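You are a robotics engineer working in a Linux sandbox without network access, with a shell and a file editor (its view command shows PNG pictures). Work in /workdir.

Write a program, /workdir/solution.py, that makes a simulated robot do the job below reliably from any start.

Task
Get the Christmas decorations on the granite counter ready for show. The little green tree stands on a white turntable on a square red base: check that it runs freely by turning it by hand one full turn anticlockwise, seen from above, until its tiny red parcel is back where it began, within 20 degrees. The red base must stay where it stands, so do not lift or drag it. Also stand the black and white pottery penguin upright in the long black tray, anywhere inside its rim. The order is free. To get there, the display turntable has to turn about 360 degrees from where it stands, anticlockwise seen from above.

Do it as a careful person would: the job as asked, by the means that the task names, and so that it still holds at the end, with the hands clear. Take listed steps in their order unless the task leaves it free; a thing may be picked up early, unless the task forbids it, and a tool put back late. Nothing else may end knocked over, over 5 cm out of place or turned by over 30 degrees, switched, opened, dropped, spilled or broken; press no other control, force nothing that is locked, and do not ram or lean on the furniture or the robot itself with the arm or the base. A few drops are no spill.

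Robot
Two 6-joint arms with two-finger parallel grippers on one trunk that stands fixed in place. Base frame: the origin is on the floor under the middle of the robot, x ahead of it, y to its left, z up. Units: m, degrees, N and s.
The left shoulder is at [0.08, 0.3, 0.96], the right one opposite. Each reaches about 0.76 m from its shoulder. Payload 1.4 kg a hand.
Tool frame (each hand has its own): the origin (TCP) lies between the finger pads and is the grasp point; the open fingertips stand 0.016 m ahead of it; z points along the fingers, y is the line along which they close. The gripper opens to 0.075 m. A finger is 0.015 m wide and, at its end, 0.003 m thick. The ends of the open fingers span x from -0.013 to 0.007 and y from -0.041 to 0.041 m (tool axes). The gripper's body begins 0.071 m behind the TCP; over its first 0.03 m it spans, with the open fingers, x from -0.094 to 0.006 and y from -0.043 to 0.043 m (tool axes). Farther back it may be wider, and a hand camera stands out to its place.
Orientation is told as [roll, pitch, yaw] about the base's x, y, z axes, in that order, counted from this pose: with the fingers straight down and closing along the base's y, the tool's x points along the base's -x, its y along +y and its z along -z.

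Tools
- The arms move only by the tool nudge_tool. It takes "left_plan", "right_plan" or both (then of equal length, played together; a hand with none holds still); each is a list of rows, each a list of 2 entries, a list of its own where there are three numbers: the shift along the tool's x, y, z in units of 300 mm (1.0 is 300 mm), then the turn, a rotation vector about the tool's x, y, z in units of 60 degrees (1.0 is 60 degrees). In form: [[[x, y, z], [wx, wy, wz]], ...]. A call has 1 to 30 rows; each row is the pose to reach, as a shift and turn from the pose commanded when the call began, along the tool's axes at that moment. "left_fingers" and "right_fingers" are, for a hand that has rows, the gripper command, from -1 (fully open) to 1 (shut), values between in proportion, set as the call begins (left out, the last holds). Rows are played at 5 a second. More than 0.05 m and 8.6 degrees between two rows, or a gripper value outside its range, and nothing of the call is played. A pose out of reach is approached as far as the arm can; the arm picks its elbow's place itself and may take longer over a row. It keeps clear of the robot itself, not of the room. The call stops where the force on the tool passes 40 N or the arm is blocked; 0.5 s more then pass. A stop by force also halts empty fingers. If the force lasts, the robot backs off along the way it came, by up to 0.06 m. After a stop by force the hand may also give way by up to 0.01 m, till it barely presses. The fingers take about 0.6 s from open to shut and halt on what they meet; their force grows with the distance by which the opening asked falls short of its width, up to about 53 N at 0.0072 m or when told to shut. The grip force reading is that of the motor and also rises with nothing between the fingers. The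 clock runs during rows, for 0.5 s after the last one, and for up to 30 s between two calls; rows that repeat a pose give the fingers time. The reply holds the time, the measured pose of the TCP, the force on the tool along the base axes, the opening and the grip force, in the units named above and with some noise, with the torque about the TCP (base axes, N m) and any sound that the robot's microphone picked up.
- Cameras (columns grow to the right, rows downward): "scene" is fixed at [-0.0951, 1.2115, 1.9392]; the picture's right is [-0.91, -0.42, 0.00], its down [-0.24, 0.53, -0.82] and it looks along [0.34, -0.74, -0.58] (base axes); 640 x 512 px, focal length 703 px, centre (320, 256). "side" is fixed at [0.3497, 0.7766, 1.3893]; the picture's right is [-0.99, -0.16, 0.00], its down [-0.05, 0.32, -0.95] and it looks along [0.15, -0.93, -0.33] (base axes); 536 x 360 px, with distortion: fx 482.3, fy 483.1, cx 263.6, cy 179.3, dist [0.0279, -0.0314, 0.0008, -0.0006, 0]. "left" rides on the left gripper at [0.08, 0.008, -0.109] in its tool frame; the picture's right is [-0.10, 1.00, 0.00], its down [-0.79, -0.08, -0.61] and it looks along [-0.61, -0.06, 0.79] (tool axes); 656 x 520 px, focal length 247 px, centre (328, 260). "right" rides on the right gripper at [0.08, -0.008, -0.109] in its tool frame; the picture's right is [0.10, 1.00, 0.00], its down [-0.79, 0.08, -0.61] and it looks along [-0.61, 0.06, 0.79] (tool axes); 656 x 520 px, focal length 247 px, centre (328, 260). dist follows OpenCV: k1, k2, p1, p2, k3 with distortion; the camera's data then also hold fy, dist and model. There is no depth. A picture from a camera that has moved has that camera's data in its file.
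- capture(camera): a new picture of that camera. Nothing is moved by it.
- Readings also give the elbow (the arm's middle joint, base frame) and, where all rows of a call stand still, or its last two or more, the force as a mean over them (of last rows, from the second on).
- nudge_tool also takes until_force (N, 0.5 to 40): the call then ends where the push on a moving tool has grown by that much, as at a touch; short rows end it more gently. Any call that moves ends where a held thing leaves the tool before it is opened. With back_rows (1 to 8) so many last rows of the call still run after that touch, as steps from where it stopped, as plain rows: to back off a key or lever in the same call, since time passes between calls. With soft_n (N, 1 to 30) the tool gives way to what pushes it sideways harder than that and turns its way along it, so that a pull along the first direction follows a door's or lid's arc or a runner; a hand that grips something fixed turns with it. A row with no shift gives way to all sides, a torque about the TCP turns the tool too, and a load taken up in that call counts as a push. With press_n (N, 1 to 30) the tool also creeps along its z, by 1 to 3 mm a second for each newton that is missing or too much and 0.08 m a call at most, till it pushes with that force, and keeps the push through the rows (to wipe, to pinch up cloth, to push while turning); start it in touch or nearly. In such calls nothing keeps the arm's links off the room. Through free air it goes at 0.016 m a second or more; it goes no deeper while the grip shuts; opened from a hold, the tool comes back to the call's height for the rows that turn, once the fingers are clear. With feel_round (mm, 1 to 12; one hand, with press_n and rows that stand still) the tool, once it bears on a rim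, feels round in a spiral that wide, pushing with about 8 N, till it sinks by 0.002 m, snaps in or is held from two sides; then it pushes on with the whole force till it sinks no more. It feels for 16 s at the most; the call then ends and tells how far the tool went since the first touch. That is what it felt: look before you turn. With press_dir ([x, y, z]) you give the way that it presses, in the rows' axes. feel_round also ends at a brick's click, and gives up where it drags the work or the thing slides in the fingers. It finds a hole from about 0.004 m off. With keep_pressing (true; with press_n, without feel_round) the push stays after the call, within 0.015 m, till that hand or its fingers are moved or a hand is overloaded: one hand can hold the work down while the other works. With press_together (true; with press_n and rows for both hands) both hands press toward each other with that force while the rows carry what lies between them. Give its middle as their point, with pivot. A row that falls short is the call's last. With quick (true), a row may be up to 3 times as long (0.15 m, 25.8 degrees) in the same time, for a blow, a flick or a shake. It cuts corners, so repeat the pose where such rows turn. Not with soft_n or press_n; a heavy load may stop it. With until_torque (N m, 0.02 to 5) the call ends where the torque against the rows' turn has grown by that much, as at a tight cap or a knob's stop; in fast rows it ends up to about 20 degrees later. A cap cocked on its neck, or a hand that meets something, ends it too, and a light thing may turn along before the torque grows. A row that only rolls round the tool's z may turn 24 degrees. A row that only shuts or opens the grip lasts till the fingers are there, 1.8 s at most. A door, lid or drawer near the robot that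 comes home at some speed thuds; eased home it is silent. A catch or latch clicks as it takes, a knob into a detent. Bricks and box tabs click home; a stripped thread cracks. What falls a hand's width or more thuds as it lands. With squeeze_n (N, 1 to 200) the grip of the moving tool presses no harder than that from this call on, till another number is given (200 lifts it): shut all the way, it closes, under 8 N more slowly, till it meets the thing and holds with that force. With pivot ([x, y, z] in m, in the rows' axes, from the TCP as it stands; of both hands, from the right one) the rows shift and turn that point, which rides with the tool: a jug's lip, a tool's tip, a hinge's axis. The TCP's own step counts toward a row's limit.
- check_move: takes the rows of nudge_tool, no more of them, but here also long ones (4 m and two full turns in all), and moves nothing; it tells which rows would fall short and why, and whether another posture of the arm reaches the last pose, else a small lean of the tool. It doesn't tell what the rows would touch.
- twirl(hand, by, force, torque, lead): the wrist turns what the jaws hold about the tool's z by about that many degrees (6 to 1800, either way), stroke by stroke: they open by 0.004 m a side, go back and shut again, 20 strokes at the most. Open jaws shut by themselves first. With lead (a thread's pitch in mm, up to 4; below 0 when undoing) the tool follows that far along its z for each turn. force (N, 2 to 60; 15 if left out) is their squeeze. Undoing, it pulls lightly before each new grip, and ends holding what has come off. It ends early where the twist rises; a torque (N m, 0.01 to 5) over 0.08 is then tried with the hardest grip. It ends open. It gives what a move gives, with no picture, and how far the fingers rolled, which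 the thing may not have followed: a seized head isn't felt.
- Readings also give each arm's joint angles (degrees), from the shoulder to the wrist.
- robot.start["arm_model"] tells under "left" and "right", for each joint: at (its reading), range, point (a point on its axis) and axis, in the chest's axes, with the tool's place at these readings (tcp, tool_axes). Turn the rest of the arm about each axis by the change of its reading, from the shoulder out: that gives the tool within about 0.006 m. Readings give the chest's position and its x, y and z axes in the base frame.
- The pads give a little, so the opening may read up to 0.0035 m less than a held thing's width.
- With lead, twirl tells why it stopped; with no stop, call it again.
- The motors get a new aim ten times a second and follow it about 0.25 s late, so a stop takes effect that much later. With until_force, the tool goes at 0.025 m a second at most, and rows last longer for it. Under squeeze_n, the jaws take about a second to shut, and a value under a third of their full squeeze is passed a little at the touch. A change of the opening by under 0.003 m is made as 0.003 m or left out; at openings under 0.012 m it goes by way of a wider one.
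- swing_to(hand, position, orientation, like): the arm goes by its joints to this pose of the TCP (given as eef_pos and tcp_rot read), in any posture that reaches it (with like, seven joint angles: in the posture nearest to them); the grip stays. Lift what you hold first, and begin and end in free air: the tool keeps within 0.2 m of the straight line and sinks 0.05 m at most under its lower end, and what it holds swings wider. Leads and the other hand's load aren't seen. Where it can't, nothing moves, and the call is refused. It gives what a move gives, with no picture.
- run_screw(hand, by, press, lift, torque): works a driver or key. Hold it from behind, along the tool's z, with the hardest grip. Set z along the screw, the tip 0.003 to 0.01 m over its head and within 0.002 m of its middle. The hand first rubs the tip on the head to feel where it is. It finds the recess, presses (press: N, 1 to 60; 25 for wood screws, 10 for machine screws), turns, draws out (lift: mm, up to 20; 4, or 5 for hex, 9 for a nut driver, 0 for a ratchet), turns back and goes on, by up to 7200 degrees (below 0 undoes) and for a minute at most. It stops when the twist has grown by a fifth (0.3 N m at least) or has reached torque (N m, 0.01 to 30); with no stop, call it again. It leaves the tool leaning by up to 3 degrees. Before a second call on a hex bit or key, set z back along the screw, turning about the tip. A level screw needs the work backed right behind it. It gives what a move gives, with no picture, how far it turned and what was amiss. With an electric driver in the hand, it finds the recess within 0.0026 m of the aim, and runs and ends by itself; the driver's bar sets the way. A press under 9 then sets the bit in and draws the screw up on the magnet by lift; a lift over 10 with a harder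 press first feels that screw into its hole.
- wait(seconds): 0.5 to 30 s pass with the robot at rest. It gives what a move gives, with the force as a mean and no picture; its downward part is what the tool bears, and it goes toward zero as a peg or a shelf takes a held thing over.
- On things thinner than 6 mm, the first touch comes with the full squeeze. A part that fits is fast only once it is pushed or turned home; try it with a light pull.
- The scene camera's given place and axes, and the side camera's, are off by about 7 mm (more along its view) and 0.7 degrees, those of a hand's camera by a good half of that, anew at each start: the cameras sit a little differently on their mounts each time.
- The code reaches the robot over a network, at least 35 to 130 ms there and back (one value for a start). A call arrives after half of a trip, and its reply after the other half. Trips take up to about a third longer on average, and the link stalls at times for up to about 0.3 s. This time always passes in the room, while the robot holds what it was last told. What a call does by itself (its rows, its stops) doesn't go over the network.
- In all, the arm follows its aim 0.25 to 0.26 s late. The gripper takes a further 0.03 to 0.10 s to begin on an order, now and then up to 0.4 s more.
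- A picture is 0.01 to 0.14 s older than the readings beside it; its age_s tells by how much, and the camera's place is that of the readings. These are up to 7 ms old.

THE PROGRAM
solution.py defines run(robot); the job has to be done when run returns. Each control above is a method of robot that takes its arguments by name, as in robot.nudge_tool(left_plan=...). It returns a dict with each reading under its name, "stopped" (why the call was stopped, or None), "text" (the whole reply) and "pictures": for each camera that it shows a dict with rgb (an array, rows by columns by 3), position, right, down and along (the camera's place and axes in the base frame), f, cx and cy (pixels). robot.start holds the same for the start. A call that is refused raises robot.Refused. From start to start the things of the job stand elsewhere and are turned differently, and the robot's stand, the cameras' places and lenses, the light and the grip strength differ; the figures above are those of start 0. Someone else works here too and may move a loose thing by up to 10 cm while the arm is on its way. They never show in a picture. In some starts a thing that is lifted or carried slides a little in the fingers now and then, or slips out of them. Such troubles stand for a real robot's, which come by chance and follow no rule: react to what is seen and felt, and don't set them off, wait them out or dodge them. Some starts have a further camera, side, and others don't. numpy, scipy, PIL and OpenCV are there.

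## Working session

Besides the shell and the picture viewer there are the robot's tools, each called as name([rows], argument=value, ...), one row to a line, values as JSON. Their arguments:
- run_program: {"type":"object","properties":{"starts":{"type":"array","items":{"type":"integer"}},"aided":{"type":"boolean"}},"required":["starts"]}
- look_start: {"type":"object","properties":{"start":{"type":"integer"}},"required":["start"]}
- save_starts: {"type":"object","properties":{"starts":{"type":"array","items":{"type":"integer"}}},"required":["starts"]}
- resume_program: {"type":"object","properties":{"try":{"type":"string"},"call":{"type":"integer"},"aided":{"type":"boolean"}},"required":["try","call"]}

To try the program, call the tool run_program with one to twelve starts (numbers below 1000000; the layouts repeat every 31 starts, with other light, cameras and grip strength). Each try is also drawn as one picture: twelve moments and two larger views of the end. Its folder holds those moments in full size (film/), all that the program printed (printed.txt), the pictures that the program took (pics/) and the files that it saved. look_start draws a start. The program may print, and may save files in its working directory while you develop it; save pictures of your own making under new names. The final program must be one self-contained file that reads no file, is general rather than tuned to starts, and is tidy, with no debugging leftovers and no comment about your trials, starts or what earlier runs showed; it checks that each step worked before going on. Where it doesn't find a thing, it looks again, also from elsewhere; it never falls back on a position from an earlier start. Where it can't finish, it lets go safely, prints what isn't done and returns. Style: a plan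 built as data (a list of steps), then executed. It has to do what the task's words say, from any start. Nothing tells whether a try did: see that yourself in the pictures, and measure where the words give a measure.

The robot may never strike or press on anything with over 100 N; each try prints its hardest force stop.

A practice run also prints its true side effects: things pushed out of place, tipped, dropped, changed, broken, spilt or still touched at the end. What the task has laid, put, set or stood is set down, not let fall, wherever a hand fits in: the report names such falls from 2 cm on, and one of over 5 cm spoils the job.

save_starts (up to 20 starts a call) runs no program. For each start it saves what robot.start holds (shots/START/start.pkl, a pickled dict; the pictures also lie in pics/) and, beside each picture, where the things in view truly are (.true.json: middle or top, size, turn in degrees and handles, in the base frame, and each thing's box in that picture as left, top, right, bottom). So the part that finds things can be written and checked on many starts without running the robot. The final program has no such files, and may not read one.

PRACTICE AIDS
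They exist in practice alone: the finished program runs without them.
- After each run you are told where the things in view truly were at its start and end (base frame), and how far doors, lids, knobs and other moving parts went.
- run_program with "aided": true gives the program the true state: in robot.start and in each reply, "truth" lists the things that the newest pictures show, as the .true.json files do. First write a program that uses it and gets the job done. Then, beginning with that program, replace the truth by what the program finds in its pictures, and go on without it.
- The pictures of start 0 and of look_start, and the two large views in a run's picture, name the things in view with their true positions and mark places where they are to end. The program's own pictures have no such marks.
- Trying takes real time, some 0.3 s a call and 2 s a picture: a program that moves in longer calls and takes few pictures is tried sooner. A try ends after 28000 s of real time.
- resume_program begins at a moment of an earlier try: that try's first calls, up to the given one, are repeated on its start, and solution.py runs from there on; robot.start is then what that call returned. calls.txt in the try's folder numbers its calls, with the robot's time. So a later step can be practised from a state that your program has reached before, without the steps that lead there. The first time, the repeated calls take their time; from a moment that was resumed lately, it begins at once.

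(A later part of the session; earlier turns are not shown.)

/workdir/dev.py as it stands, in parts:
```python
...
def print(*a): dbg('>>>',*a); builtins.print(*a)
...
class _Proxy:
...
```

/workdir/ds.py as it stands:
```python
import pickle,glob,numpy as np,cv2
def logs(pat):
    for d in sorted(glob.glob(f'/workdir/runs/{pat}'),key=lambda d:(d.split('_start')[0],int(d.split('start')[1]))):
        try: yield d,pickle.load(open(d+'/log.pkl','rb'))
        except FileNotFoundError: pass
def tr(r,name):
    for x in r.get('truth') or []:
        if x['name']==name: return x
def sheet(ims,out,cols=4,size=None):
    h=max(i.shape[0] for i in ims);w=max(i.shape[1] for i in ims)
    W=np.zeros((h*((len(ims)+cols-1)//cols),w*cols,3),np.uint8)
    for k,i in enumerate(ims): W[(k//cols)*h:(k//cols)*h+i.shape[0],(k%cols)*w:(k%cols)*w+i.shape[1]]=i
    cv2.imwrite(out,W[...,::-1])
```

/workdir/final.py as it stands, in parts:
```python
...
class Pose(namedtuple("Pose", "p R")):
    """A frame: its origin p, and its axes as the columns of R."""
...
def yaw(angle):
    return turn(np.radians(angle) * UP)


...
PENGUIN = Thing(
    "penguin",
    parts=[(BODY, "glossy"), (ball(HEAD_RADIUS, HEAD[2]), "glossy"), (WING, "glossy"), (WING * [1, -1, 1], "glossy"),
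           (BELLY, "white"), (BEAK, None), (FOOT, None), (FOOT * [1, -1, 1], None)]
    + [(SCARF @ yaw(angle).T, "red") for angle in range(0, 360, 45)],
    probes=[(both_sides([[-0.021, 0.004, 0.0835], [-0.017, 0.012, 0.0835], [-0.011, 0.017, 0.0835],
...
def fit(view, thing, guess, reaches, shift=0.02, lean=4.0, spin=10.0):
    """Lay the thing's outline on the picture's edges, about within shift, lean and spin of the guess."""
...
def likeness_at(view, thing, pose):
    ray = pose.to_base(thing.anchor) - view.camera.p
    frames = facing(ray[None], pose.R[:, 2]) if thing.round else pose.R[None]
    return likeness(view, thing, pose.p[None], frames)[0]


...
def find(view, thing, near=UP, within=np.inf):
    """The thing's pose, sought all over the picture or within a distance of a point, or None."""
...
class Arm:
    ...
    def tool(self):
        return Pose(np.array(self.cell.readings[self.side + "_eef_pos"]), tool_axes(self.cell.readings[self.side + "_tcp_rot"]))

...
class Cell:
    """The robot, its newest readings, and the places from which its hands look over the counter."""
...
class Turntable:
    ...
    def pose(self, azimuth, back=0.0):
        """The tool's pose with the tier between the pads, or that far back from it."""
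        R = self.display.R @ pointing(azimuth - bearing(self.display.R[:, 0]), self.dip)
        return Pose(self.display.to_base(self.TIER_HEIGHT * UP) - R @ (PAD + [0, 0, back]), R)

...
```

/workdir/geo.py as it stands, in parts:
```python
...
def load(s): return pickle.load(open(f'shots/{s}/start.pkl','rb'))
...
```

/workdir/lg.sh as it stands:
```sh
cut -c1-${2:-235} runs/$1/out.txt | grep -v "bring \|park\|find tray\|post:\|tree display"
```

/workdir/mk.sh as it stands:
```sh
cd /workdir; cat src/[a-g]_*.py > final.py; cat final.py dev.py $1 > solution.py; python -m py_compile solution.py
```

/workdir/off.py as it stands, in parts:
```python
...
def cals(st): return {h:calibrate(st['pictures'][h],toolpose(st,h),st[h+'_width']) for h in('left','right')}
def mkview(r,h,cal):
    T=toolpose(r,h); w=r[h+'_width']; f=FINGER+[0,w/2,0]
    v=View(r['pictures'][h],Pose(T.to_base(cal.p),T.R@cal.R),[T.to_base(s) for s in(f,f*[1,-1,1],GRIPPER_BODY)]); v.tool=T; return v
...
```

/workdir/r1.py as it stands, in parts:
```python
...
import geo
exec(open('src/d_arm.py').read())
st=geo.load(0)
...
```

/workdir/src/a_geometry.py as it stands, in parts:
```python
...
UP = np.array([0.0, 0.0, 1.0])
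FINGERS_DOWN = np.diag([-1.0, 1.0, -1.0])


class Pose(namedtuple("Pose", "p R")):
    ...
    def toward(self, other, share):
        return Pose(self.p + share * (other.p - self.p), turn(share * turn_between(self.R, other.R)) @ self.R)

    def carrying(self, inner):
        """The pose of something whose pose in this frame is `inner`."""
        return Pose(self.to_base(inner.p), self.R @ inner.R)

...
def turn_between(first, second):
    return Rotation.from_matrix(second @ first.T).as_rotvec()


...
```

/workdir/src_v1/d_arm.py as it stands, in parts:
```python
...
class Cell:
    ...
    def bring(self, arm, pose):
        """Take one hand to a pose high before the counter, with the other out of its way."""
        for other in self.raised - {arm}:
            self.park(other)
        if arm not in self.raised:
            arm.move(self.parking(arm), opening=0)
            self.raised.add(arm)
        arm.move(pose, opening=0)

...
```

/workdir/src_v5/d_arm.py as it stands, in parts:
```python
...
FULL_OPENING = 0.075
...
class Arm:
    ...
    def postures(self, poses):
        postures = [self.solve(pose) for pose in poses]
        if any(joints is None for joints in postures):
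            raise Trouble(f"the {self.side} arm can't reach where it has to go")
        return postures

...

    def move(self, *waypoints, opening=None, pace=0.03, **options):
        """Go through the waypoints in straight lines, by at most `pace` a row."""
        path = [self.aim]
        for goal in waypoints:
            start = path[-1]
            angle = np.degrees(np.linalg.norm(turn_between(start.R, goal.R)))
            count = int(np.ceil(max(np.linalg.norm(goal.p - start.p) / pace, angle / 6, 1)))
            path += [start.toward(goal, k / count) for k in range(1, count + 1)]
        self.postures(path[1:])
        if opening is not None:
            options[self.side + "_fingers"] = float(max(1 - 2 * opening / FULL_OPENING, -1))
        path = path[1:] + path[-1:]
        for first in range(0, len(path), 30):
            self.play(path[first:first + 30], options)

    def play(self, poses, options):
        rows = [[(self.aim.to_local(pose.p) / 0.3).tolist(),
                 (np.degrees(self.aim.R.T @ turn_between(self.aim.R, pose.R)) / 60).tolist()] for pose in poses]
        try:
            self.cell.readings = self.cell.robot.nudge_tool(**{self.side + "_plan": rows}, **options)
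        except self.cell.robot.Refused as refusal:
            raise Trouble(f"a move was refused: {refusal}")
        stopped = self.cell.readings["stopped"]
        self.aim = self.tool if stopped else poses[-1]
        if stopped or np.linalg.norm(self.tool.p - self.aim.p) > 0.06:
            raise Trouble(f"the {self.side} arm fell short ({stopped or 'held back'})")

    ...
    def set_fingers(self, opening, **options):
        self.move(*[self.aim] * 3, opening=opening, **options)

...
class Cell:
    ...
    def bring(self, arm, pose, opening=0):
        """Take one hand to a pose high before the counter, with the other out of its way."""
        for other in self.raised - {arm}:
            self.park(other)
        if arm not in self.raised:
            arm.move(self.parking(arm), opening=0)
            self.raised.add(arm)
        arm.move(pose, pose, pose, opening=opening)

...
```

```bash
cd /workdir; for s in 26 6; do echo == $s; sh lg.sh 018_start$s 200; done
```

```text
== 26
    find penguin: [ 0.7751 -0.0153  0.958 ] tilt 1 q 1.00 l 0.56 yaw -149 head in tool [-245.6   72.2  352.1] | true [0.738, -0.011, 0.994] -157.0 0
    GRASP right az 18 dip 4 short 0.011 gaps [  1. 235.  -1.   8. 258.  -5.] sides (0.024, 0.0375) penguin [ 0.7671 -0.0196  0.9605] yaw 209 place [ 0.6082 -0.0712  0.9616] post [-0.004 -0.056  0.001]
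    find penguin: [ 0.7626 -0.0155  0.9609] tilt 1 q 0.96 l 0.83 yaw -152 head in tool [-134.   -20.5  306.4] | true [0.738, -0.011, 0.994] -157.0 0
    GRASP right az 12 dip 4 short 0.011 gaps [ -0. 233.   0.   8. 261.   0.] sides (0.024, 0.0375) penguin [ 0.7434 -0.0241  0.966 ] yaw 205 place [ 0.5859 -0.0566  0.9787] post [-0.    -0.05   0.005]
#6 t=28.7 approach r at [ 0.6273 -0.018   1.1222] dip 23 az 10 lag [-2.   1.4  2.6] [ 0.4 -0.1  0.2] F [-7.0, -3.3, -2.5] w 0.0618 g 0.0 el 22.0 
    find penguin: [ 0.7436 -0.013   0.957 ] tilt 1 q 0.83 l 0.64 yaw -158 head in tool [ 15.5 -13.8 129.9] | true [0.738, -0.011, 0.994] -157.0 0
#8 t=36.9 approach r at [ 0.6761 -0.0072  1.1077] dip 6 az 12 lag [-2.3  0.4  6.8] [ 0.4 -0.3 -0.1] F [-6.9, -3.8, -1.4] w 0.0618 g 0.1 el 54.0 
    follow penguin: [ 0.7385 -0.0079  0.9553] tilt 3 q 0.91 l 0.46 yaw -158 head in tool [ 45.6 -16.3  61.2] | true [0.738, -0.011, 0.994] -157.0 0
#10 t=39.2 approach r at [0.7094 0.0007 1.0973] dip 7 az 12 lag [-2.   0.8 10.3] [ 0.2 -1.5 -0.1] F [-9.8, -4.3, -3.3] w 0.0618 g 0.1 el 25.2 
    follow penguin: NONE | true [0.738, -0.011, 0.994] -157.0 0
    find penguin: [ 0.7377 -0.0059  0.9758] tilt 4 q 0.68 l 0.51 yaw -163 head in tool [ 18.  -13.9  21.3] | true [0.738, -0.011, 0.994] -157.0 0
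>>> Approach: the penguin is no longer where it stood.
#12 t=44.6 withdraw/let_go r at [ 0.6505 -0.0127  1.1536] dip 7 az 12 lag [ 2.7 -0.5 -6.2] [-0.5  0.4  0.1] F [8.0, 4.2, 4.3] w 0.0618 g 0.1 el 50.6 
    find penguin: [ 0.7661 -0.0188  0.9596] tilt 1 q 0.95 l 0.66 yaw -148 head in tool [-232.5   71.7  347.6] | true [0.738, -0.011, 0.994] -157.0 0
    GRASP right az 18 dip 4 short 0.011 gaps [  1. 238.  -1.   8. 260.  -6.] sides (0.024, 0.0375) penguin [ 0.7664 -0.0201  0.9602] yaw 210 place [ 0.6089 -0.0712  0.961 ] post [-0.005 -0.056  0.001]
    find penguin: [ 0.7735 -0.0125  0.9581] tilt 2 q 0.93 l 0.87 yaw -154 head in tool [-140.7  -19.1  312.7] | true [0.738, -0.011, 0.994] -157.0 0
    GRASP right az 18 dip 11 short 0.005 gaps [ 14. 238.  -1.   8. 262.  -8.] sides (0.024, 0.0375) penguin [ 0.7511 -0.0198  0.969 ] yaw 207 place [ 0.6018 -0.0686  0.9636] post [-0.007 -0.053  0.002
#19 t=76.3 approach r at [ 0.6169 -0.0367  1.1306] dip 14 az 18 lag [-2.6 -0.1  6.8] [ 0.5 -0.5 -0.1] F [0.0, 0.0, 1.8] w 0.0616 g 0.0 el 65.4 
    find penguin: [ 0.7459 -0.0131  0.9579] tilt 3 q 0.92 l 0.68 yaw -157 head in tool [ 39.3 -15.3 139. ] | true [0.738, -0.011, 0.994] -157.0 0
#21 t=83.2 approach r at [ 0.68   -0.0132  1.0946] dip 8 az 18 lag [-3.5 -0.7  2.4] [-0.5  0.1 -0.2] F [-6.8, -2.6, -2.4] w 0.0616 g 0.0 el 56.0 
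    follow penguin: [ 0.7701 -0.0078  0.9619] tilt 13 q 0.50 l 0.16 yaw -151 head in tool [ 25.2 -16.8  69.5] | true [0.738, -0.011, 0.994] -157.0 0
#23 t=85.4 approach r at [0.7298 0.01   1.094 ] dip 0 az 19 lag [-2.9 -0.   7.5] [ 0.7 -0.5  0.3] F [-13.7, -6.9, -3.3] w 0.0616 g 0.1 el 28.6 
    follow penguin: NONE | true [0.738, -0.011, 0.994] -157.0 0
    find penguin: [ 0.7405 -0.0018  0.9663] tilt 6 q 0.55 l 0.45 yaw -129 head in tool [ 28.4 -15.5  -3.5] | true [0.738, -0.011, 0.994] -157.0 0
>>> Approach: the penguin is no longer where it stood.
#25 t=91.3 withdraw/let_go r at [ 0.6728 -0.0098  1.1578] dip -0 az 19 lag [ 3.1 -0.9  1. ] [ 0.1 -0.1  0.1] F [8.4, 5.0, 3.6] w 0.0616 g 0.1 el 55.1 
    find penguin: [ 0.7965 -0.0074  0.9542] tilt 2 q 0.91 l 0.74 yaw -149 head in tool [-253.8   78.   370.4] | true [0.738, -0.011, 0.994] -157.0 0
    GRASP left az -30 dip 3 short 0.022 gaps [ -0. 106.  11.   8. 157.  19.] sides (0.0375, 0.0375) penguin [ 0.7662 -0.0204  0.9608] yaw 210 place [0.6119 0.0686 0.9585] post [-0.005 -0.057  0.001]
    find penguin: [ 0.738  -0.0016  0.8927] tilt 5 q 0.89 l 0.75 yaw -156 head in tool [-87.5  -7.  339.4] | true [0.738, -0.011, 0.994] -157.0 0
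    GRASP left az -42 dip 13 short 0.004 gaps [ 10.  60.   4.   8. 118.  27.] sides (0.0375, 0.029) penguin [0.7216 0.0009 0.9037] yaw 199 place [0.5856 0.123  0.9125] post [-0.008 -0.052 -0.002]
#34 t=126.1 approach l at [0.6237 0.0623 1.074 ] dip 21 az -41 lag [-3.  -1.1  4.6] [-0.3  0.2  0.2] F [-2.7, -0.8, 1.0] w 0.0671 g 0.0 el 66.3 
    find penguin: [ 0.7472 -0.0092  0.9172] tilt 3 q 0.93 l 0.60 yaw -157 head in tool [  0.8  27.5 155. ] | true [0.738, -0.011, 0.994] -157.0 0
#36 t=132.3 approach l at [0.6944 0.0202 1.0571] dip 6 az -42 lag [-0.7  4.4 -0. ] [0.6 0.4 0.3] F [-7.3, 2.7, -0.8] w 0.0671 g 0.0 el 57.6 
    follow penguin: [ 0.749  -0.0107  0.921 ] tilt 2 q 0.90 l 0.38 yaw -157 head in tool [28.7 12.4 68.6] | true [0.738, -0.011, 0.994] -157.0 0
#38 t=134.2 approach l at [ 0.7254 -0.0109  1.0415] dip 8 az -42 lag [  0.4   2.3 -11.5] [ 0.7  1.7 -0.3] F [2.5, -0.7, 0.9] w 0.0671 g 0.0 el 18.9 
    follow penguin: NONE | true [0.738, -0.011, 0.994] -157.0 0
    find penguin: NONE | true [0.738, -0.011, 0.994] -157.0 0
>>> Approach: the penguin is no longer where it stood.
#40 t=137.6 withdraw/let_go l at [0.6794 0.0298 1.0964] dip 7 az -42 lag [ 0.4 -1.4 -7.9] [-0.   0.7  0.1] F [-9.3, 2.5, -5.3] w 0.0671 g 0.1 el 54.8 
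>>> Not done: stand the penguin in the tray.
== 6
    find penguin: [0.6749 0.0045 0.9057] tilt 6 q 0.96 l 0.71 yaw -147 head in tool [-143.8  107.7  333.6] | true [0.678, 0.005, 0.994] -160.0 0
    GRASP left az -30 dip 22 short 0 gaps [ 39.  70.  10.   8. 104.  33.] sides (0.0375, 0.0375) penguin [ 0.6641 -0.0033  0.9149] yaw 212 place [0.5406 0.0611 0.9211] post [ 0.006 -0.069 -0.001]
    find penguin: [0.6824 0.0089 0.8986] tilt 6 q 0.90 l 0.65 yaw -157 head in tool [-123.    46.6  312.5] | true [0.678, 0.005, 0.994] -160.0 0
    GRASP left az -30 dip 22 short 0 gaps [39. 60. 27.  8. 97. 54.] sides (0.0375, 0.0375) penguin [0.6777 0.0095 0.9014] yaw 202 place [0.5494 0.073  0.9166] post [ 0.023 -0.082 -0.003]
#8 t=37.3 approach l at [0.5887 0.0583 1.0564] dip 28 az -30 lag [-4.2 -0.1  0.2] [0.2 0.8 0.2] F [-9.3, 1.8, -3.7] w 0.0748 g 0.0 el 73.7 
    find penguin: [0.6855 0.0078 0.914 ] tilt 4 q 0.86 l 0.54 yaw -161 head in tool [-18.    4.9 121.7] | true [0.678, 0.005, 0.994] -160.0 0
#10 t=45.2 approach l at [0.6504 0.0288 1.0575] dip 22 az -30 lag [-1.   2.4  6.4] [ 0.1 -0.4  0.1] F [-1.2, 0.7, 0.9] w 0.0748 g 0.2 el 56.2 
    follow penguin: [0.6851 0.0096 0.918 ] tilt 4 q 0.88 l 0.57 yaw -162 head in tool [18.9  0.3 57.3] | true [0.678, 0.005, 0.994] -160.0 0
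#12 t=47.7 approach l at [0.6843 0.0121 1.035 ] dip 25 az -30 lag [  1.    3.9 -11.6] [ 0.5  1.5 -0.1] F [0.9, -1.6, -0.8] w 0.0748 g 0.0 el 14.5 
    follow penguin: NONE | true [0.678, 0.005, 0.994] -160.0 0
    find penguin: NONE | true [0.678, 0.005, 0.994] -160.0 0
>>> Approach: the penguin is no longer where it stood.
#14 t=51.3 withdraw/let_go l at [0.6294 0.0417 1.1045] dip 23 az -30 lag [-1.8 -2.   7.3] [-0.6 -1.2  0.2] F [-12.0, 3.8, -7.1] w 0.0748 g 0.0 el 51.2 
    find penguin: [0.6822 0.006  0.9044] tilt 4 q 0.96 l 0.70 yaw -153 head in tool [-140.1  108.3  338.6] | true [0.678, 0.005, 0.994] -160.0 0
    GRASP right az 12 dip 19 short 0 gaps [ 32. 154.  12.   8. 169.  22.] sides (0.029, 0.0375) penguin [0.676  0.0037 0.9066] yaw 209 place [ 0.5459 -0.0243  0.9203] post [ 0.008 -0.073 -0.001]
    find penguin: [0.6857 0.0015 0.9058] tilt 2 q 0.87 l 0.73 yaw 16 head in tool [-124.3   -8.3  309.7] | true [0.678, 0.005, 0.994] -160.0 0
    GRASP right az 0 dip 16 short 0 gaps [ 26. 145.  15.   8. 162.  28.] sides (0.029, 0.0375) penguin [ 0.6746 -0.0004  0.9069] yaw 21 place [ 0.5471 -0.0005  0.9201] post [ 0.01  -0.074 -0.002]
#21 t=84.7 approach r at [0.578  0.0123 1.0763] dip 24 az 1 lag [-0.7 -1.5  3.3] [0.1 0.1 0.3] F [2.2, 1.3, 2.2] w 0.0671 g 0.1 el 53.1 
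    find penguin: [0.6871 0.0007 0.9185] tilt 2 q 0.86 l 0.52 yaw -159 head in tool [  5.3 -13.9 126.5] | true [0.678, 0.005, 0.994] -160.0 0
#23 t=91.1 approach r at [0.6413 0.0133 1.0582] dip 15 az 0 lag [-3.7  0.8  3. ] [0.1 0.1 0.1] F [-0.1, -0.2, 1.5] w 0.0671 g 0.0 el 51.5 
    follow penguin: [0.6889 0.0004 0.922 ] tilt 2 q 0.92 l 0.61 yaw -159 head in tool [ 20.9 -15.1  58.2] | true [0.678, 0.005, 0.994] -160.0 0
#25 t=93.2 approach r at [0.6821 0.0069 1.044 ] dip 17 az -0 lag [-2.2  1.3 -8.1] [-0.7  1.1 -0.3] F [2.4, 2.6, 1.1] w 0.0671 g 0.1 el 17.5 
    follow penguin: NONE | true [0.678, 0.005, 0.994] -160.0 0
    find penguin: NONE | true [0.678, 0.005, 0.994] -160.0 0
>>> Approach: the penguin is no longer where it stood.
#27 t=96.8 withdraw/let_go r at [0.6227 0.006  1.0899] dip 17 az -0 lag [  2.8  -0.9 -16.7] [-1.3  1.4  0.1] F [-3.6, -3.4, -3.7] w 0.0671 g 0.0 el 45.8 
    find penguin: [0.6776 0.0052 0.9053] tilt 5 q 0.94 l 0.70 yaw -155 head in tool [-140.5  109.1  336.7] | true [0.678, 0.005, 0.994] -160.0 0
    GRASP left az -12 dip 19 short 0 gaps [ 33. 114.  13.   8. 134.  33.] sides (0.029, 0.0375) penguin [0.673  0.0049 0.907 ] yaw 202 place [0.5458 0.0321 0.9211] post [ 0.011 -0.073 -0.002]
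    find penguin: [0.697  0.0069 0.8949] tilt 4 q 0.92 l 0.52 yaw -160 head in tool [-120.2   61.6  317.8] | true [0.678, 0.005, 0.994] -160.0 0
    GRASP left az -12 dip 19 short 0 gaps [ 31. 113.  15.   8. 133.  31.] sides (0.029, 0.0375) penguin [0.6794 0.0104 0.9025] yaw 203 place [0.5492 0.0377 0.916 ] post [ 0.001 -0.074 -0.003]
#36 t=130.9 approach l at [0.5797 0.04   1.0611] dip 24 az -11 lag [-4.9 -2.   4.8] [-0.4 -0.3 -0.5] F [-1.1, 0.1, 0.3] w 0.0662 g 0.0 el 76.6 
    find penguin: [0.6863 0.0142 0.9121] tilt 5 q 0.88 l 0.63 yaw -159 head in tool [ -4.6  -8.4 127.1] | true [0.678, 0.005, 0.994] -160.0 0
#38 t=136.5 approach l at [0.6493 0.0293 1.0519] dip 20 az -11 lag [-2.7  0.1  1.9] [0.1 0.3 0.2] F [-5.7, 2.8, -1.3] w 0.0662 g 0.1 el 58.7 
    follow penguin: [0.687  0.0143 0.9175] tilt 4 q 0.84 l 0.65 yaw -160 head in tool [ 15.  -11.4  55.8] | true [0.678, 0.005, 0.994] -160.0 0
#40 t=138.6 approach l at [0.6934 0.0216 1.0327] dip 22 az -11 lag [ -2.   -1.  -13.6] [0.9 1.6 0.1] F [7.5, -5.0, 2.5] w 0.0662 g 0.1 el 23.0 
    follow penguin: NONE | true [0.678, 0.005, 0.994] -160.0 0
    find penguin: NONE | true [0.678, 0.005, 0.994] -160.0 0
>>> Approach: the penguin is no longer where it stood.
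#42 t=142.0 withdraw/let_go l at [0.6323 0.036  1.1007] dip 20 az -11 lag [-0.3  2.1  5.6] [-0.3 -1.3 -0.2] F [-11.2, 6.8, -6.1] w 0.0662 g 0.0 el 53.2 
>>> Not done: stand the penguin in the tray.
```

```bash
cd /workdir && for s in 7; do echo == $s; sh lg.sh 018_start$s 200; done
```

```text
== 7
    find penguin: [ 0.7545 -0.1581  0.9291] tilt 1 q 0.99 l 0.79 yaw -97 head in tool [-186.1  -66.9  336.9] | true [0.727, -0.164, 0.994] -98.0 0
    GRASP right az -30 dip 10 short 0.007 gaps [ 13.  36.  12.   8. 100.  17.] sides (0.0375, 0.0375) penguin [ 0.7355 -0.1589  0.935 ] yaw 262 place [ 0.6041 -0.1195  0.9416] post [ 0.004 -0.055 -0.0
    find penguin: [ 0.7449 -0.1603  0.9327] tilt 1 q 0.93 l 0.87 yaw -99 head in tool [-124.8   -6.9  302.1] | true [0.727, -0.164, 0.994] -98.0 0
    GRASP right az 0 dip 19 short 0 gaps [ 30. 123.   3.   8. 139.   9.] sides (0.024, 0.0375) penguin [ 0.7385 -0.1607  0.9353] yaw 262 place [ 0.6058 -0.1608  0.9408] post [ 0.003 -0.056 -0.002]
#6 t=31.1 approach r at [ 0.6244 -0.1456  1.0795] dip 22 az 0 lag [-3.  -2.3 -2.2] [-0.2  0.9 -0.1] F [-5.4, -2.3, -3.2] w 0.061 g 0.1 el 75.6 
    find penguin: [ 0.7377 -0.1584  0.9374] tilt 2 q 0.95 l 0.56 yaw -98 head in tool [ -3.2 -16.1 119.2] | true [0.727, -0.164, 0.994] -98.0 0
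#8 t=38.9 approach r at [ 0.6836 -0.1414  1.071 ] dip 21 az 1 lag [-1.7  2.   4.1] [ 0.2 -0.7 -0.2] F [-7.9, -2.3, -3.1] w 0.061 g 0.0 el 54.9 
    follow penguin: [ 0.7359 -0.162   0.937 ] tilt 2 q 0.95 l 0.71 yaw -99 head in tool [ 11.8 -25.3  59.7] | true [0.727, -0.164, 0.994] -98.0 0
#10 t=41.0 approach r at [ 0.721  -0.1483  1.0714] dip 22 az 1 lag [-1.   1.9  4.8] [ 0.3 -0.6 -0.3] F [-6.9, -0.3, -2.7] w 0.061 g 0.1 el 21.8 
    follow penguin: [ 0.7357 -0.1618  0.9376] tilt 2 q 0.94 l 0.66 yaw -99 head in tool [ 25.1 -18.3  24.9] | true [0.727, -0.164, 0.994] -98.0 0
#12 t=44.6 reach_head r at [ 0.7326 -0.1583  1.0327] dip 22 az 1 lag [ 0.6  0.3 -9.6] [-0.3  0.9 -0. ] F [4.5, 0.6, 1.3] w 0.061 g 0.2 el 36.3 
    follow penguin: [ 0.7352 -0.1624  0.9394] tilt 3 q 0.86 l 0.28 yaw -98 head in tool [-7.2 -7.4 -2.8] | true [0.727, -0.164, 0.994] -98.0 0
#14 t=47.3 grip r at [ 0.7334 -0.1603  1.0364] dip 21 az 0 lag [ 1.4 -1.7 -5.9] [-0.3  0.2 -0.4] F [2.5, 0.3, -0.3] w 0.0406 g 32.0 el 37.0 
    follow penguin: [ 0.7325 -0.1631  0.9398] tilt 1 q 0.51 l 0.21 yaw -104 head in tool [-3.7 -1.3 -1.9] | true [0.728, -0.161, 0.995] -98.0 2
#16 t=49.9 lift/bring_foot r at [ 0.7316 -0.1597  1.0734] dip 19 az 1 lag [  2.1   0.7 -16.1] [-0.4  0.6 -0.3] F [5.1, 1.3, 1.9] w 0.0362 g 0.0 el 27.8 stopped in row 7 (right hand): the held thing le
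>>> Lift: the right arm fell short (stopped in row 7 (right hand): the held thing left the tool; the commanded pose is now the measured one).
#17 t=51.5 withdraw/let_go r at [ 0.7316 -0.1578  1.0693] dip 19 az 1 lag [ 0.   1.9 -4.1] [0.1 0.4 0.3] F [6.5, 1.9, 2.5] w 0.0612 g 0.1 el 28.7 
#18 t=54.8 withdraw/let_go r at [ 0.6698 -0.159   1.1264] dip 19 az 1 lag [ 0.3 -1.7 -5.3] [-0.2  0.7  0.4] F [8.3, 2.5, 3.6] w 0.0612 g 0.1 el 50.1 
    find penguin: [ 0.7499 -0.1579  0.9311] tilt 2 q 0.92 l 0.87 yaw -104 head in tool [-186.2  -65.9  337.4] | true [0.731, -0.163, 0.994] -106.0 0
    GRASP right az 0 dip 22 short 0 gaps [ 37. 126.   2.   8. 138.   9.] sides (0.024, 0.0375) penguin [ 0.7393 -0.1587  0.9359] yaw 255 place [ 0.604  -0.1589  0.9408] post [ 0.    -0.056 -0.002]
    find penguin: [ 0.7467 -0.159   0.9328] tilt 2 q 0.94 l 0.88 yaw -104 head in tool [-125.2   16.2  312.3] | true [0.731, -0.163, 0.994] -106.0 0
    GRASP right az 0 dip 19 short 0 gaps [ 30. 124.   2.   8. 138.   7.] sides (0.024, 0.0375) penguin [ 0.7426 -0.1599  0.9357] yaw 255 place [ 0.6062 -0.1601  0.9413] post [-0.001 -0.056 -0.002]
#25 t=90.4 approach r at [ 0.628  -0.1455  1.0841] dip 22 az 1 lag [-4.3 -1.8  1.4] [-0.   0.6  0.2] F [-5.0, -2.4, -2.1] w 0.0614 g 0.0 el 73.8 
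    find penguin: [ 0.7415 -0.1577  0.9377] tilt 2 q 0.91 l 0.53 yaw -106 head in tool [  0.8 -16.9 120.5] | true [0.731, -0.163, 0.994] -106.0 0
#27 t=96.7 approach r at [ 0.687  -0.1417  1.0766] dip 17 az 1 lag [-4.3  0.5  5.3] [ 0.1 -0.1 -0.2] F [-8.7, -2.5, -3.1] w 0.0614 g 0.0 el 59.6 
    follow penguin: [ 0.7402 -0.1618  0.9372] tilt 2 q 0.94 l 0.47 yaw -106 head in tool [ 20.6 -25.1  60.5] | true [0.731, -0.163, 0.994] -106.0 0
#29 t=98.8 approach r at [ 0.7217 -0.1486  1.0748] dip 21 az 1 lag [-1.6  1.5  8.1] [-0.1 -0.8 -0.1] F [-7.5, -1.6, -2.6] w 0.0614 g 0.1 el 21.9 
    follow penguin: [ 0.7398 -0.1617  0.9378] tilt 2 q 0.89 l 0.68 yaw -106 head in tool [ 27.2 -17.9  28.5] | true [0.731, -0.163, 0.994] -106.0 0
#31 t=102.5 reach_head r at [ 0.7346 -0.1577  1.0354] dip 18 az 1 lag [-1.   0.7 -7. ] [-0.1  0.8  0.2] F [4.4, 0.8, -0.3] w 0.0614 g 0.0 el 44.7 
    follow penguin: [ 0.7388 -0.1621  0.9399] tilt 3 q 0.82 l 0.32 yaw -105 head in tool [-5.7 -7.9 -0.4] | true [0.731, -0.163, 0.994] -106.0 0
#33 t=105.2 grip r at [ 0.7341 -0.1594  1.0369] dip 18 az 1 lag [-1.5 -1.  -5.5] [-0.3  0.9 -0.1] F [-0.4, -0.3, -0.2] w 0.041 g 26.2 el 44.3 
    follow penguin: [ 0.737  -0.1647  0.9404] tilt 2 q 0.33 l 0.27 yaw -108 head in tool [-4.7 -1.9  0.4] | true [0.731, -0.16, 0.996] -105.0 3
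#35 t=107.4 lift/bring_foot r at [ 0.7374 -0.1568  1.1044] dip 14 az 1 lag [-2.  -1.5 13.9] [ 0.3 -1.3 -0.2] F [1.6, -0.5, 0.2] w 0.0362 g 0.0 el 23.7 stopped in row 7 (right hand): the held thing lef
>>> Lift: the right arm fell short (stopped in row 7 (right hand): the held thing left the tool; the commanded pose is now the measured one).
#36 t=109.0 withdraw/let_go r at [ 0.7374 -0.1544  1.1052] dip 14 az 2 lag [0.  2.4 0.8] [ 0.1 -0.1  0.4] F [0.2, 0.9, 0.7] w 0.0612 g 0.0 el 23.6 
#37 t=112.3 withdraw/let_go r at [ 0.6789 -0.1549  1.1585] dip 14 az 2 lag [ 4.  -0.9 -9.1] [-0.7  0.9  0.3] F [8.7, 2.5, 2.8] w 0.0612 g 0.0 el 45.6 
    find penguin: [ 0.7602 -0.1465  0.929 ] tilt 2 q 0.95 l 0.55 yaw -132 head in tool [-196.2  -57.8  347.4] | true [0.737, -0.152, 0.994] -135.0 0
    GRASP right az 0 dip 19 short 0 gaps [ 30. 116.  12.   8. 127.  16.] sides (0.024, 0.0375) penguin [ 0.7444 -0.1485  0.9356] yaw 226 place [ 0.604  -0.1487  0.9405] post [-0.006 -0.066 -0.002]
    find penguin: [ 0.7546 -0.1484  0.9332] tilt 2 q 0.92 l 0.73 yaw -133 head in tool [-135.2   20.2  312.2] | true [0.737, -0.152, 0.994] -135.0 0
    GRASP right az -6 dip 16 short 0 gaps [ 23.  99.  13.   8. 113.  18.] sides (0.024, 0.0375) penguin [ 0.7487 -0.1496  0.9365] yaw 227 place [ 0.6069 -0.1349  0.9424] post [-0.007 -0.066 -0.002]
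#44 t=143.1 approach r at [ 0.641  -0.1234  1.0957] dip 20 az -5 lag [-2.2 -2.4  0.3] [0.1 0.2 0.4] F [-4.8, -2.4, -2.0] w 0.0617 g 0.0 el 62.7 
    find penguin: [ 0.7468 -0.147   0.9366] tilt 2 q 0.94 l 0.57 yaw -135 head in tool [ 17.  -19.4 121.4] | true [0.737, -0.152, 0.994] -135.0 0
#46 t=147.9 approach r at [ 0.6975 -0.1254  1.0742] dip 16 az -5 lag [-4.2  1.6  2.9] [ 0.3  0.1 -0.2] F [-8.1, -1.5, -3.6] w 0.0617 g 0.1 el 51.3 
    follow penguin: [ 0.746  -0.1518  0.9379] tilt 2 q 0.91 l 0.48 yaw -135 head in tool [ 19.3 -26.9  57. ] | true [0.737, -0.152, 0.994] -135.0 0
#48 t=150.1 approach r at [ 0.7365 -0.1377  1.0728] dip 15 az -5 lag [-2.4  1.4  5.7] [ 0.7 -0.4 -0.1] F [-8.6, -2.7, -1.0] w 0.0617 g 0.2 el 22.6 
    follow penguin: [ 0.7475 -0.1515  0.9384] tilt 3 q 0.85 l 0.41 yaw -135 head in tool [ 29.4 -18.2  17.6] | true [0.737, -0.152, 0.994] -135.0 0
#50 t=153.3 reach_head r at [ 0.7418 -0.1472  1.0376] dip 17 az -5 lag [-0.1  1.3 -5.4] [-0.4  0.8 -0. ] F [7.2, 3.0, 1.3] w 0.0617 g 0.1 el 33.4 
    follow penguin: [ 0.7444 -0.1522  0.9393] tilt 2 q 0.79 l 0.73 yaw -135 head in tool [-3.4 -8.6  1.5] | true [0.737, -0.152, 0.994] -135.0 0
#52 t=156.1 grip r at [ 0.7421 -0.1498  1.0373] dip 17 az -6 lag [ 0.2 -1.3 -5.7] [-0.5  0.6 -0.2] F [-4.6, -1.8, -0.5] w 0.041 g 25.9 el 34.3 
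    follow penguin: NONE | true [0.738, -0.148, 0.995] -135.0 2
#54 t=158.9 lift/bring_foot r at [ 0.736 -0.149  1.093] dip 14 az -5 lag [-1.  -2.4  1.7] [-0.1  0.2 -0. ] F [0.2, 0.3, 0.8] w 0.0362 g 0.0 el 21.3 stopped in row 7 (right hand): the held thing left t
>>> Lift: the right arm fell short (stopped in row 7 (right hand): the held thing left the tool; the commanded pose is now the measured one).
#55 t=160.4 withdraw/let_go r at [ 0.736  -0.1489  1.0911] dip 14 az -5 lag [ 0.   0.1 -1.9] [-0.1  0.1  0. ] F [2.5, 0.7, -0.2] w 0.0612 g 0.0 el 21.5 
#56 t=163.4 withdraw/let_go r at [ 0.6762 -0.1421  1.1446] dip 15 az -5 lag [ 2.4  0.2 -9. ] [-0.5  1.1  0.4] F [9.7, 3.1, 4.4] w 0.0612 g 0.1 el 44.8 
>>> Not done: stand the penguin in the tray.
```

```bash
cd /workdir && grep -h "left the tool" runs/0*/printed.txt | wc -l; grep -l "left the tool" runs/0*/printed.txt; cat > x6.py <<'E'

def run(robot):
    st=pickle.load(open('/workdir/runs/018_start6/start.pkl','rb'))
    class R: pass
    r=R(); r.start=st; cell=Cell(r); cell.robot=_Proxy(robot); cell.readings=robot.start
    arm=cell.left; arm.aim=arm.tool
    L=[]
    def rep(tag):
        pic=cell.robot.capture(camera='left')['pictures']['left']; L.append((tag,dict(cell.readings),pic))
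    rep('first')
    for k in range(4):
        cell.readings=cell.robot.wait(seconds=.5); rep('wait')
    pickle.dump(L,open('L.pkl','wb'))
E
sh mk.sh x6.py
```

```text
11
runs/008_start16/printed.txt
runs/008_start7/printed.txt
runs/009_start7/printed.txt
runs/011_start16/printed.txt
runs/012_start10/printed.txt
runs/013_start30/printed.txt
runs/018_start7/printed.txt
```

resume_program(try="018_start6", call=12)

```text
start 6: the program ran to its end; ended at 53 s after 9 calls; force stops 0; side effects: none; picture: runs/019_start6/film.png
truly, at the start (base frame, m): display turntable middle [0.55, 0.267, 1.014], turned to 0.0 degrees (shut 0.0, open 360.0); pottery penguin middle [0.678, 0.005, 0.994], turned -160.0 degrees; black tray top [0.55, -0.047, 0.938], turned -90.0 degrees; left stocking holder middle [0.245, -0.49, 0.893], turned -90.0 degrees; turning display switch middle [0.545, 0.331, 0.958], slid to 0.0 (shut 0.0, open 0.01); turning tree display middle [0.55, 0.268, 0.959], turned -90.0 degrees; stocking loop middle [0.21, -0.491, 0.844], turned -91.0 degrees; long black tray middle [0.55, -0.047, 0.945], turned -90.0 degrees; tall cookie tin middle [0.6, 0.512, 1.048], turned -90.0 degrees; left christmas stocking middle [0.212, -0.488, 0.558], its own corners [[0.249, -0.392, 0.457], [0.196, -0.53, 0.342], [0.167, -0.602, 0.735], [0.212, -0.488, 0.821]], 20% lying open
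truly, at the end (base frame, m): display turntable middle [0.55, 0.267, 1.014], turned to 0.0 degrees (shut 0.0, open 360.0); pottery penguin middle [0.678, 0.005, 0.994], turned -160.0 degrees; black tray top [0.55, -0.047, 0.938], turned -90.0 degrees; long black tray middle [0.55, -0.047, 0.945], turned -90.0 degrees; left stocking holder middle [0.245, -0.49, 0.893], turned -90.0 degrees; turning tree display middle [0.55, 0.268, 0.959], turned -90.0 degrees; stocking loop middle [0.21, -0.491, 0.844], turned -91.0 degrees; ceramic cottage middle [0.75, 0.197, 1.354], turned -90.0 degrees; turning display switch middle [0.545, 0.331, 0.958], slid to 0.0 (shut 0.0, open 0.01); candle snuffer middle [0.85, 0.382, 0.956], turned -90.0 degrees
truly, parts that move: display turntable turns from 0 (shut) to 360 (open) degrees: 0 at the start, 0 to 0 on the way, 0 at the end; turning display switch slides from 0 (shut) to 10 (open) mm: 0 at the start, 0 to 0 on the way, 0 at the end
```

```bash
cd /workdir && cat > c7.py <<'E'
from off import *
import pickle
st=pickle.load(open('runs/018_start6/start.pkl','rb')); cal=cals(st)['left']
L=[('orig',r,r['pictures']['left']) for s,h,r,n in pickle.load(open('runs/018_start6/log.pkl','rb')) if n==13]+pickle.load(open(sys.argv[1]+'/L.pkl','rb'))
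ims=[]
for tag,r,pic in L:
    r=dict(r,pictures={'left':pic}); v=mkview(r,'left',cal)
    e=Pose(np.array([0.6851,0.0096,0.918]),yaw(-162-90)); s=fit(v,PENGUIN,e,(14,9,6,4,3,2,2)); p=find(v,PENGUIN)
    print(tag,r['t'],v.tool.p,r['left_joint angles'],'fit',s.pose.p,round(s.quality,2),'l',round(likeness_at(v,PENGUIN,s.pose),2),'find',p and p.p)
    ims.append(cv2.resize(v.rgb[::-1,::-1].astype(np.uint8),None,fx=.75,fy=.75))
cv2.imwrite('pics/z.png',np.hstack(ims[:3])[...,::-1])
E
python c7.py runs/019_start6
```

```text
orig 47.7 [0.6843 0.0121 1.035 ] [23.5, 64.9, 0.0, 14.5, 35.7, 84.1, -2.6] fit [0.6823 0.0098 0.913 ] 0.21 l 0.0 find None
first 47.7 [0.6842 0.0121 1.0353] [23.5, 64.9, 0.0, 14.5, 35.7, 84.1, -2.6] fit [0.6789 0.0103 0.9173] 0.22 l 0.0 find [0.6778 0.0018 0.9041]
wait 49.5 [0.6848 0.0113 1.0363] [23.6, 64.5, 0.0, 15.2, 34.9, 84.2, -2.6] fit [0.6812 0.0119 0.9203] 0.83 l 0.42 find [0.6812 0.0119 0.9203]
wait 50.7 [0.6848 0.0112 1.0363] [23.6, 64.5, 0.0, 15.3, 34.9, 84.2, -2.6] fit [0.6813 0.0119 0.9203] 0.83 l 0.43 find [0.6813 0.0119 0.9203]
wait 51.9 [0.6847 0.0112 1.0363] [23.6, 64.5, 0.0, 15.3, 34.9, 84.2, -2.6] fit [0.6813 0.0119 0.9203] 0.82 l 0.44 find [0.6812 0.0119 0.9203]
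wait 53.2 [0.6847 0.0111 1.0363] [23.6, 64.5, 0.0, 15.3, 34.9, 84.2, -2.6] fit [0.6814 0.0119 0.9203] 0.84 l 0.43 find [0.6812 0.0119 0.9203]
```

View /workdir/pics/z.png

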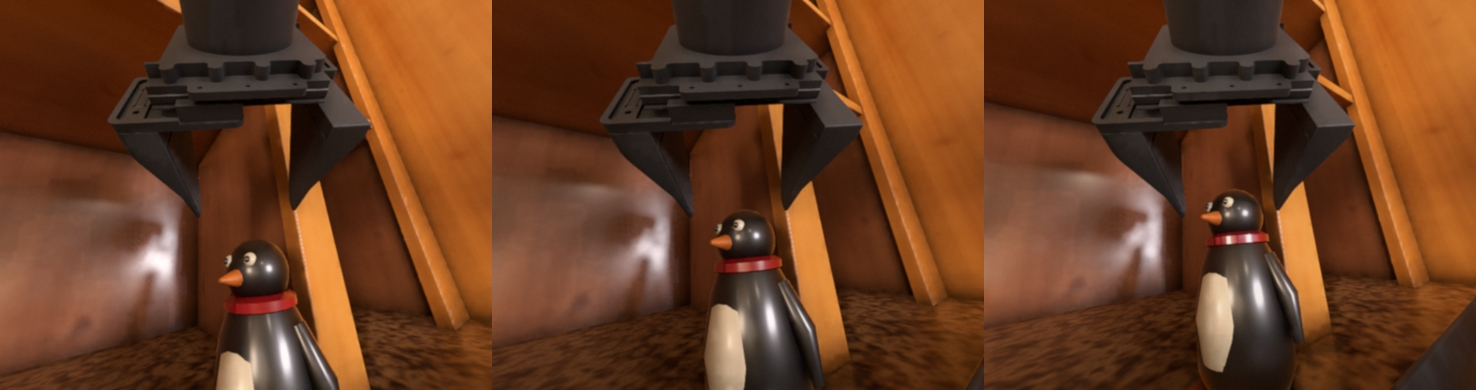

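```bash
cd /workdir && python - <<'E'
def sub(path,old,new):
    s=open(path).read(); assert s.count(old)==1,(path,old,s.count(old)); open(path,'w').write(s.replace(old,new))
f='src/d_arm.py'
s=open(f).read()
a=s.index('    def move(self'); b=s.index('    def play(self')
s=s[:a]+'''    def move(self, *waypoints, opening=None, pace=0.03, **options):
        """Go through the waypoints in straight lines, by at most `pace` a row and gently enough not to set the links swinging."""
        path = [self.aim]
        for goal in waypoints:
            start = path[-1]
            path += [start.toward(goal, share) for share in np.linspace(0, 1, int(start.distance(goal) / 0.01) + 2)[1:]]
        turns = np.abs(np.diff([self.joints, *self.postures(path[1:])], axis=0)).max(1)
        way = np.cumsum([0] + [max(a.distance(b), PER_DEGREE * angle, 1e-6) for a, b, angle in zip(path, path[1:], turns)])
        if opening is not None:
            options[self.side + "_fingers"] = float(max(1 - 2 * opening / FULL_OPENING, -1))
        calls = int(np.ceil(way[-1] / pace / 25))
        speeds = np.r_[np.convolve(np.ones(int(np.ceil(way[-1] / pace / calls))), np.ones(5)), 0]
        for call in range(calls):
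            marks = np.interp((call + np.cumsum(speeds) / speeds.sum()) * way[-1] / calls, way, np.arange(len(path)))
            self.play([path[int(mark)].toward(path[int(np.ceil(mark))], mark % 1) for mark in marks], options)

'''+s[b:]
s=s.replace("self.move(*[self.aim] * 3, opening","self.move(self.aim, opening").replace("arm.move(pose, pose, pose, opening","arm.move(pose, opening")
open(f,'w').write(s)
sub('src/a_geometry.py','''    def carrying(self''','''    def distance(self, other):
        return max(np.linalg.norm(other.p - self.p), PER_DEGREE * np.degrees(np.linalg.norm(turn_between(self.R, other.R))))

    def carrying(self''')
sub('src/a_geometry.py','''FINGERS_DOWN = np.diag([-1.0, 1.0, -1.0])
''','''FINGERS_DOWN = np.diag([-1.0, 1.0, -1.0])
PER_DEGREE = 0.005      # the shift that counts as much as a turn by one degree
''')
E
sh mk.sh x3.py
```

```text
(no output)
```

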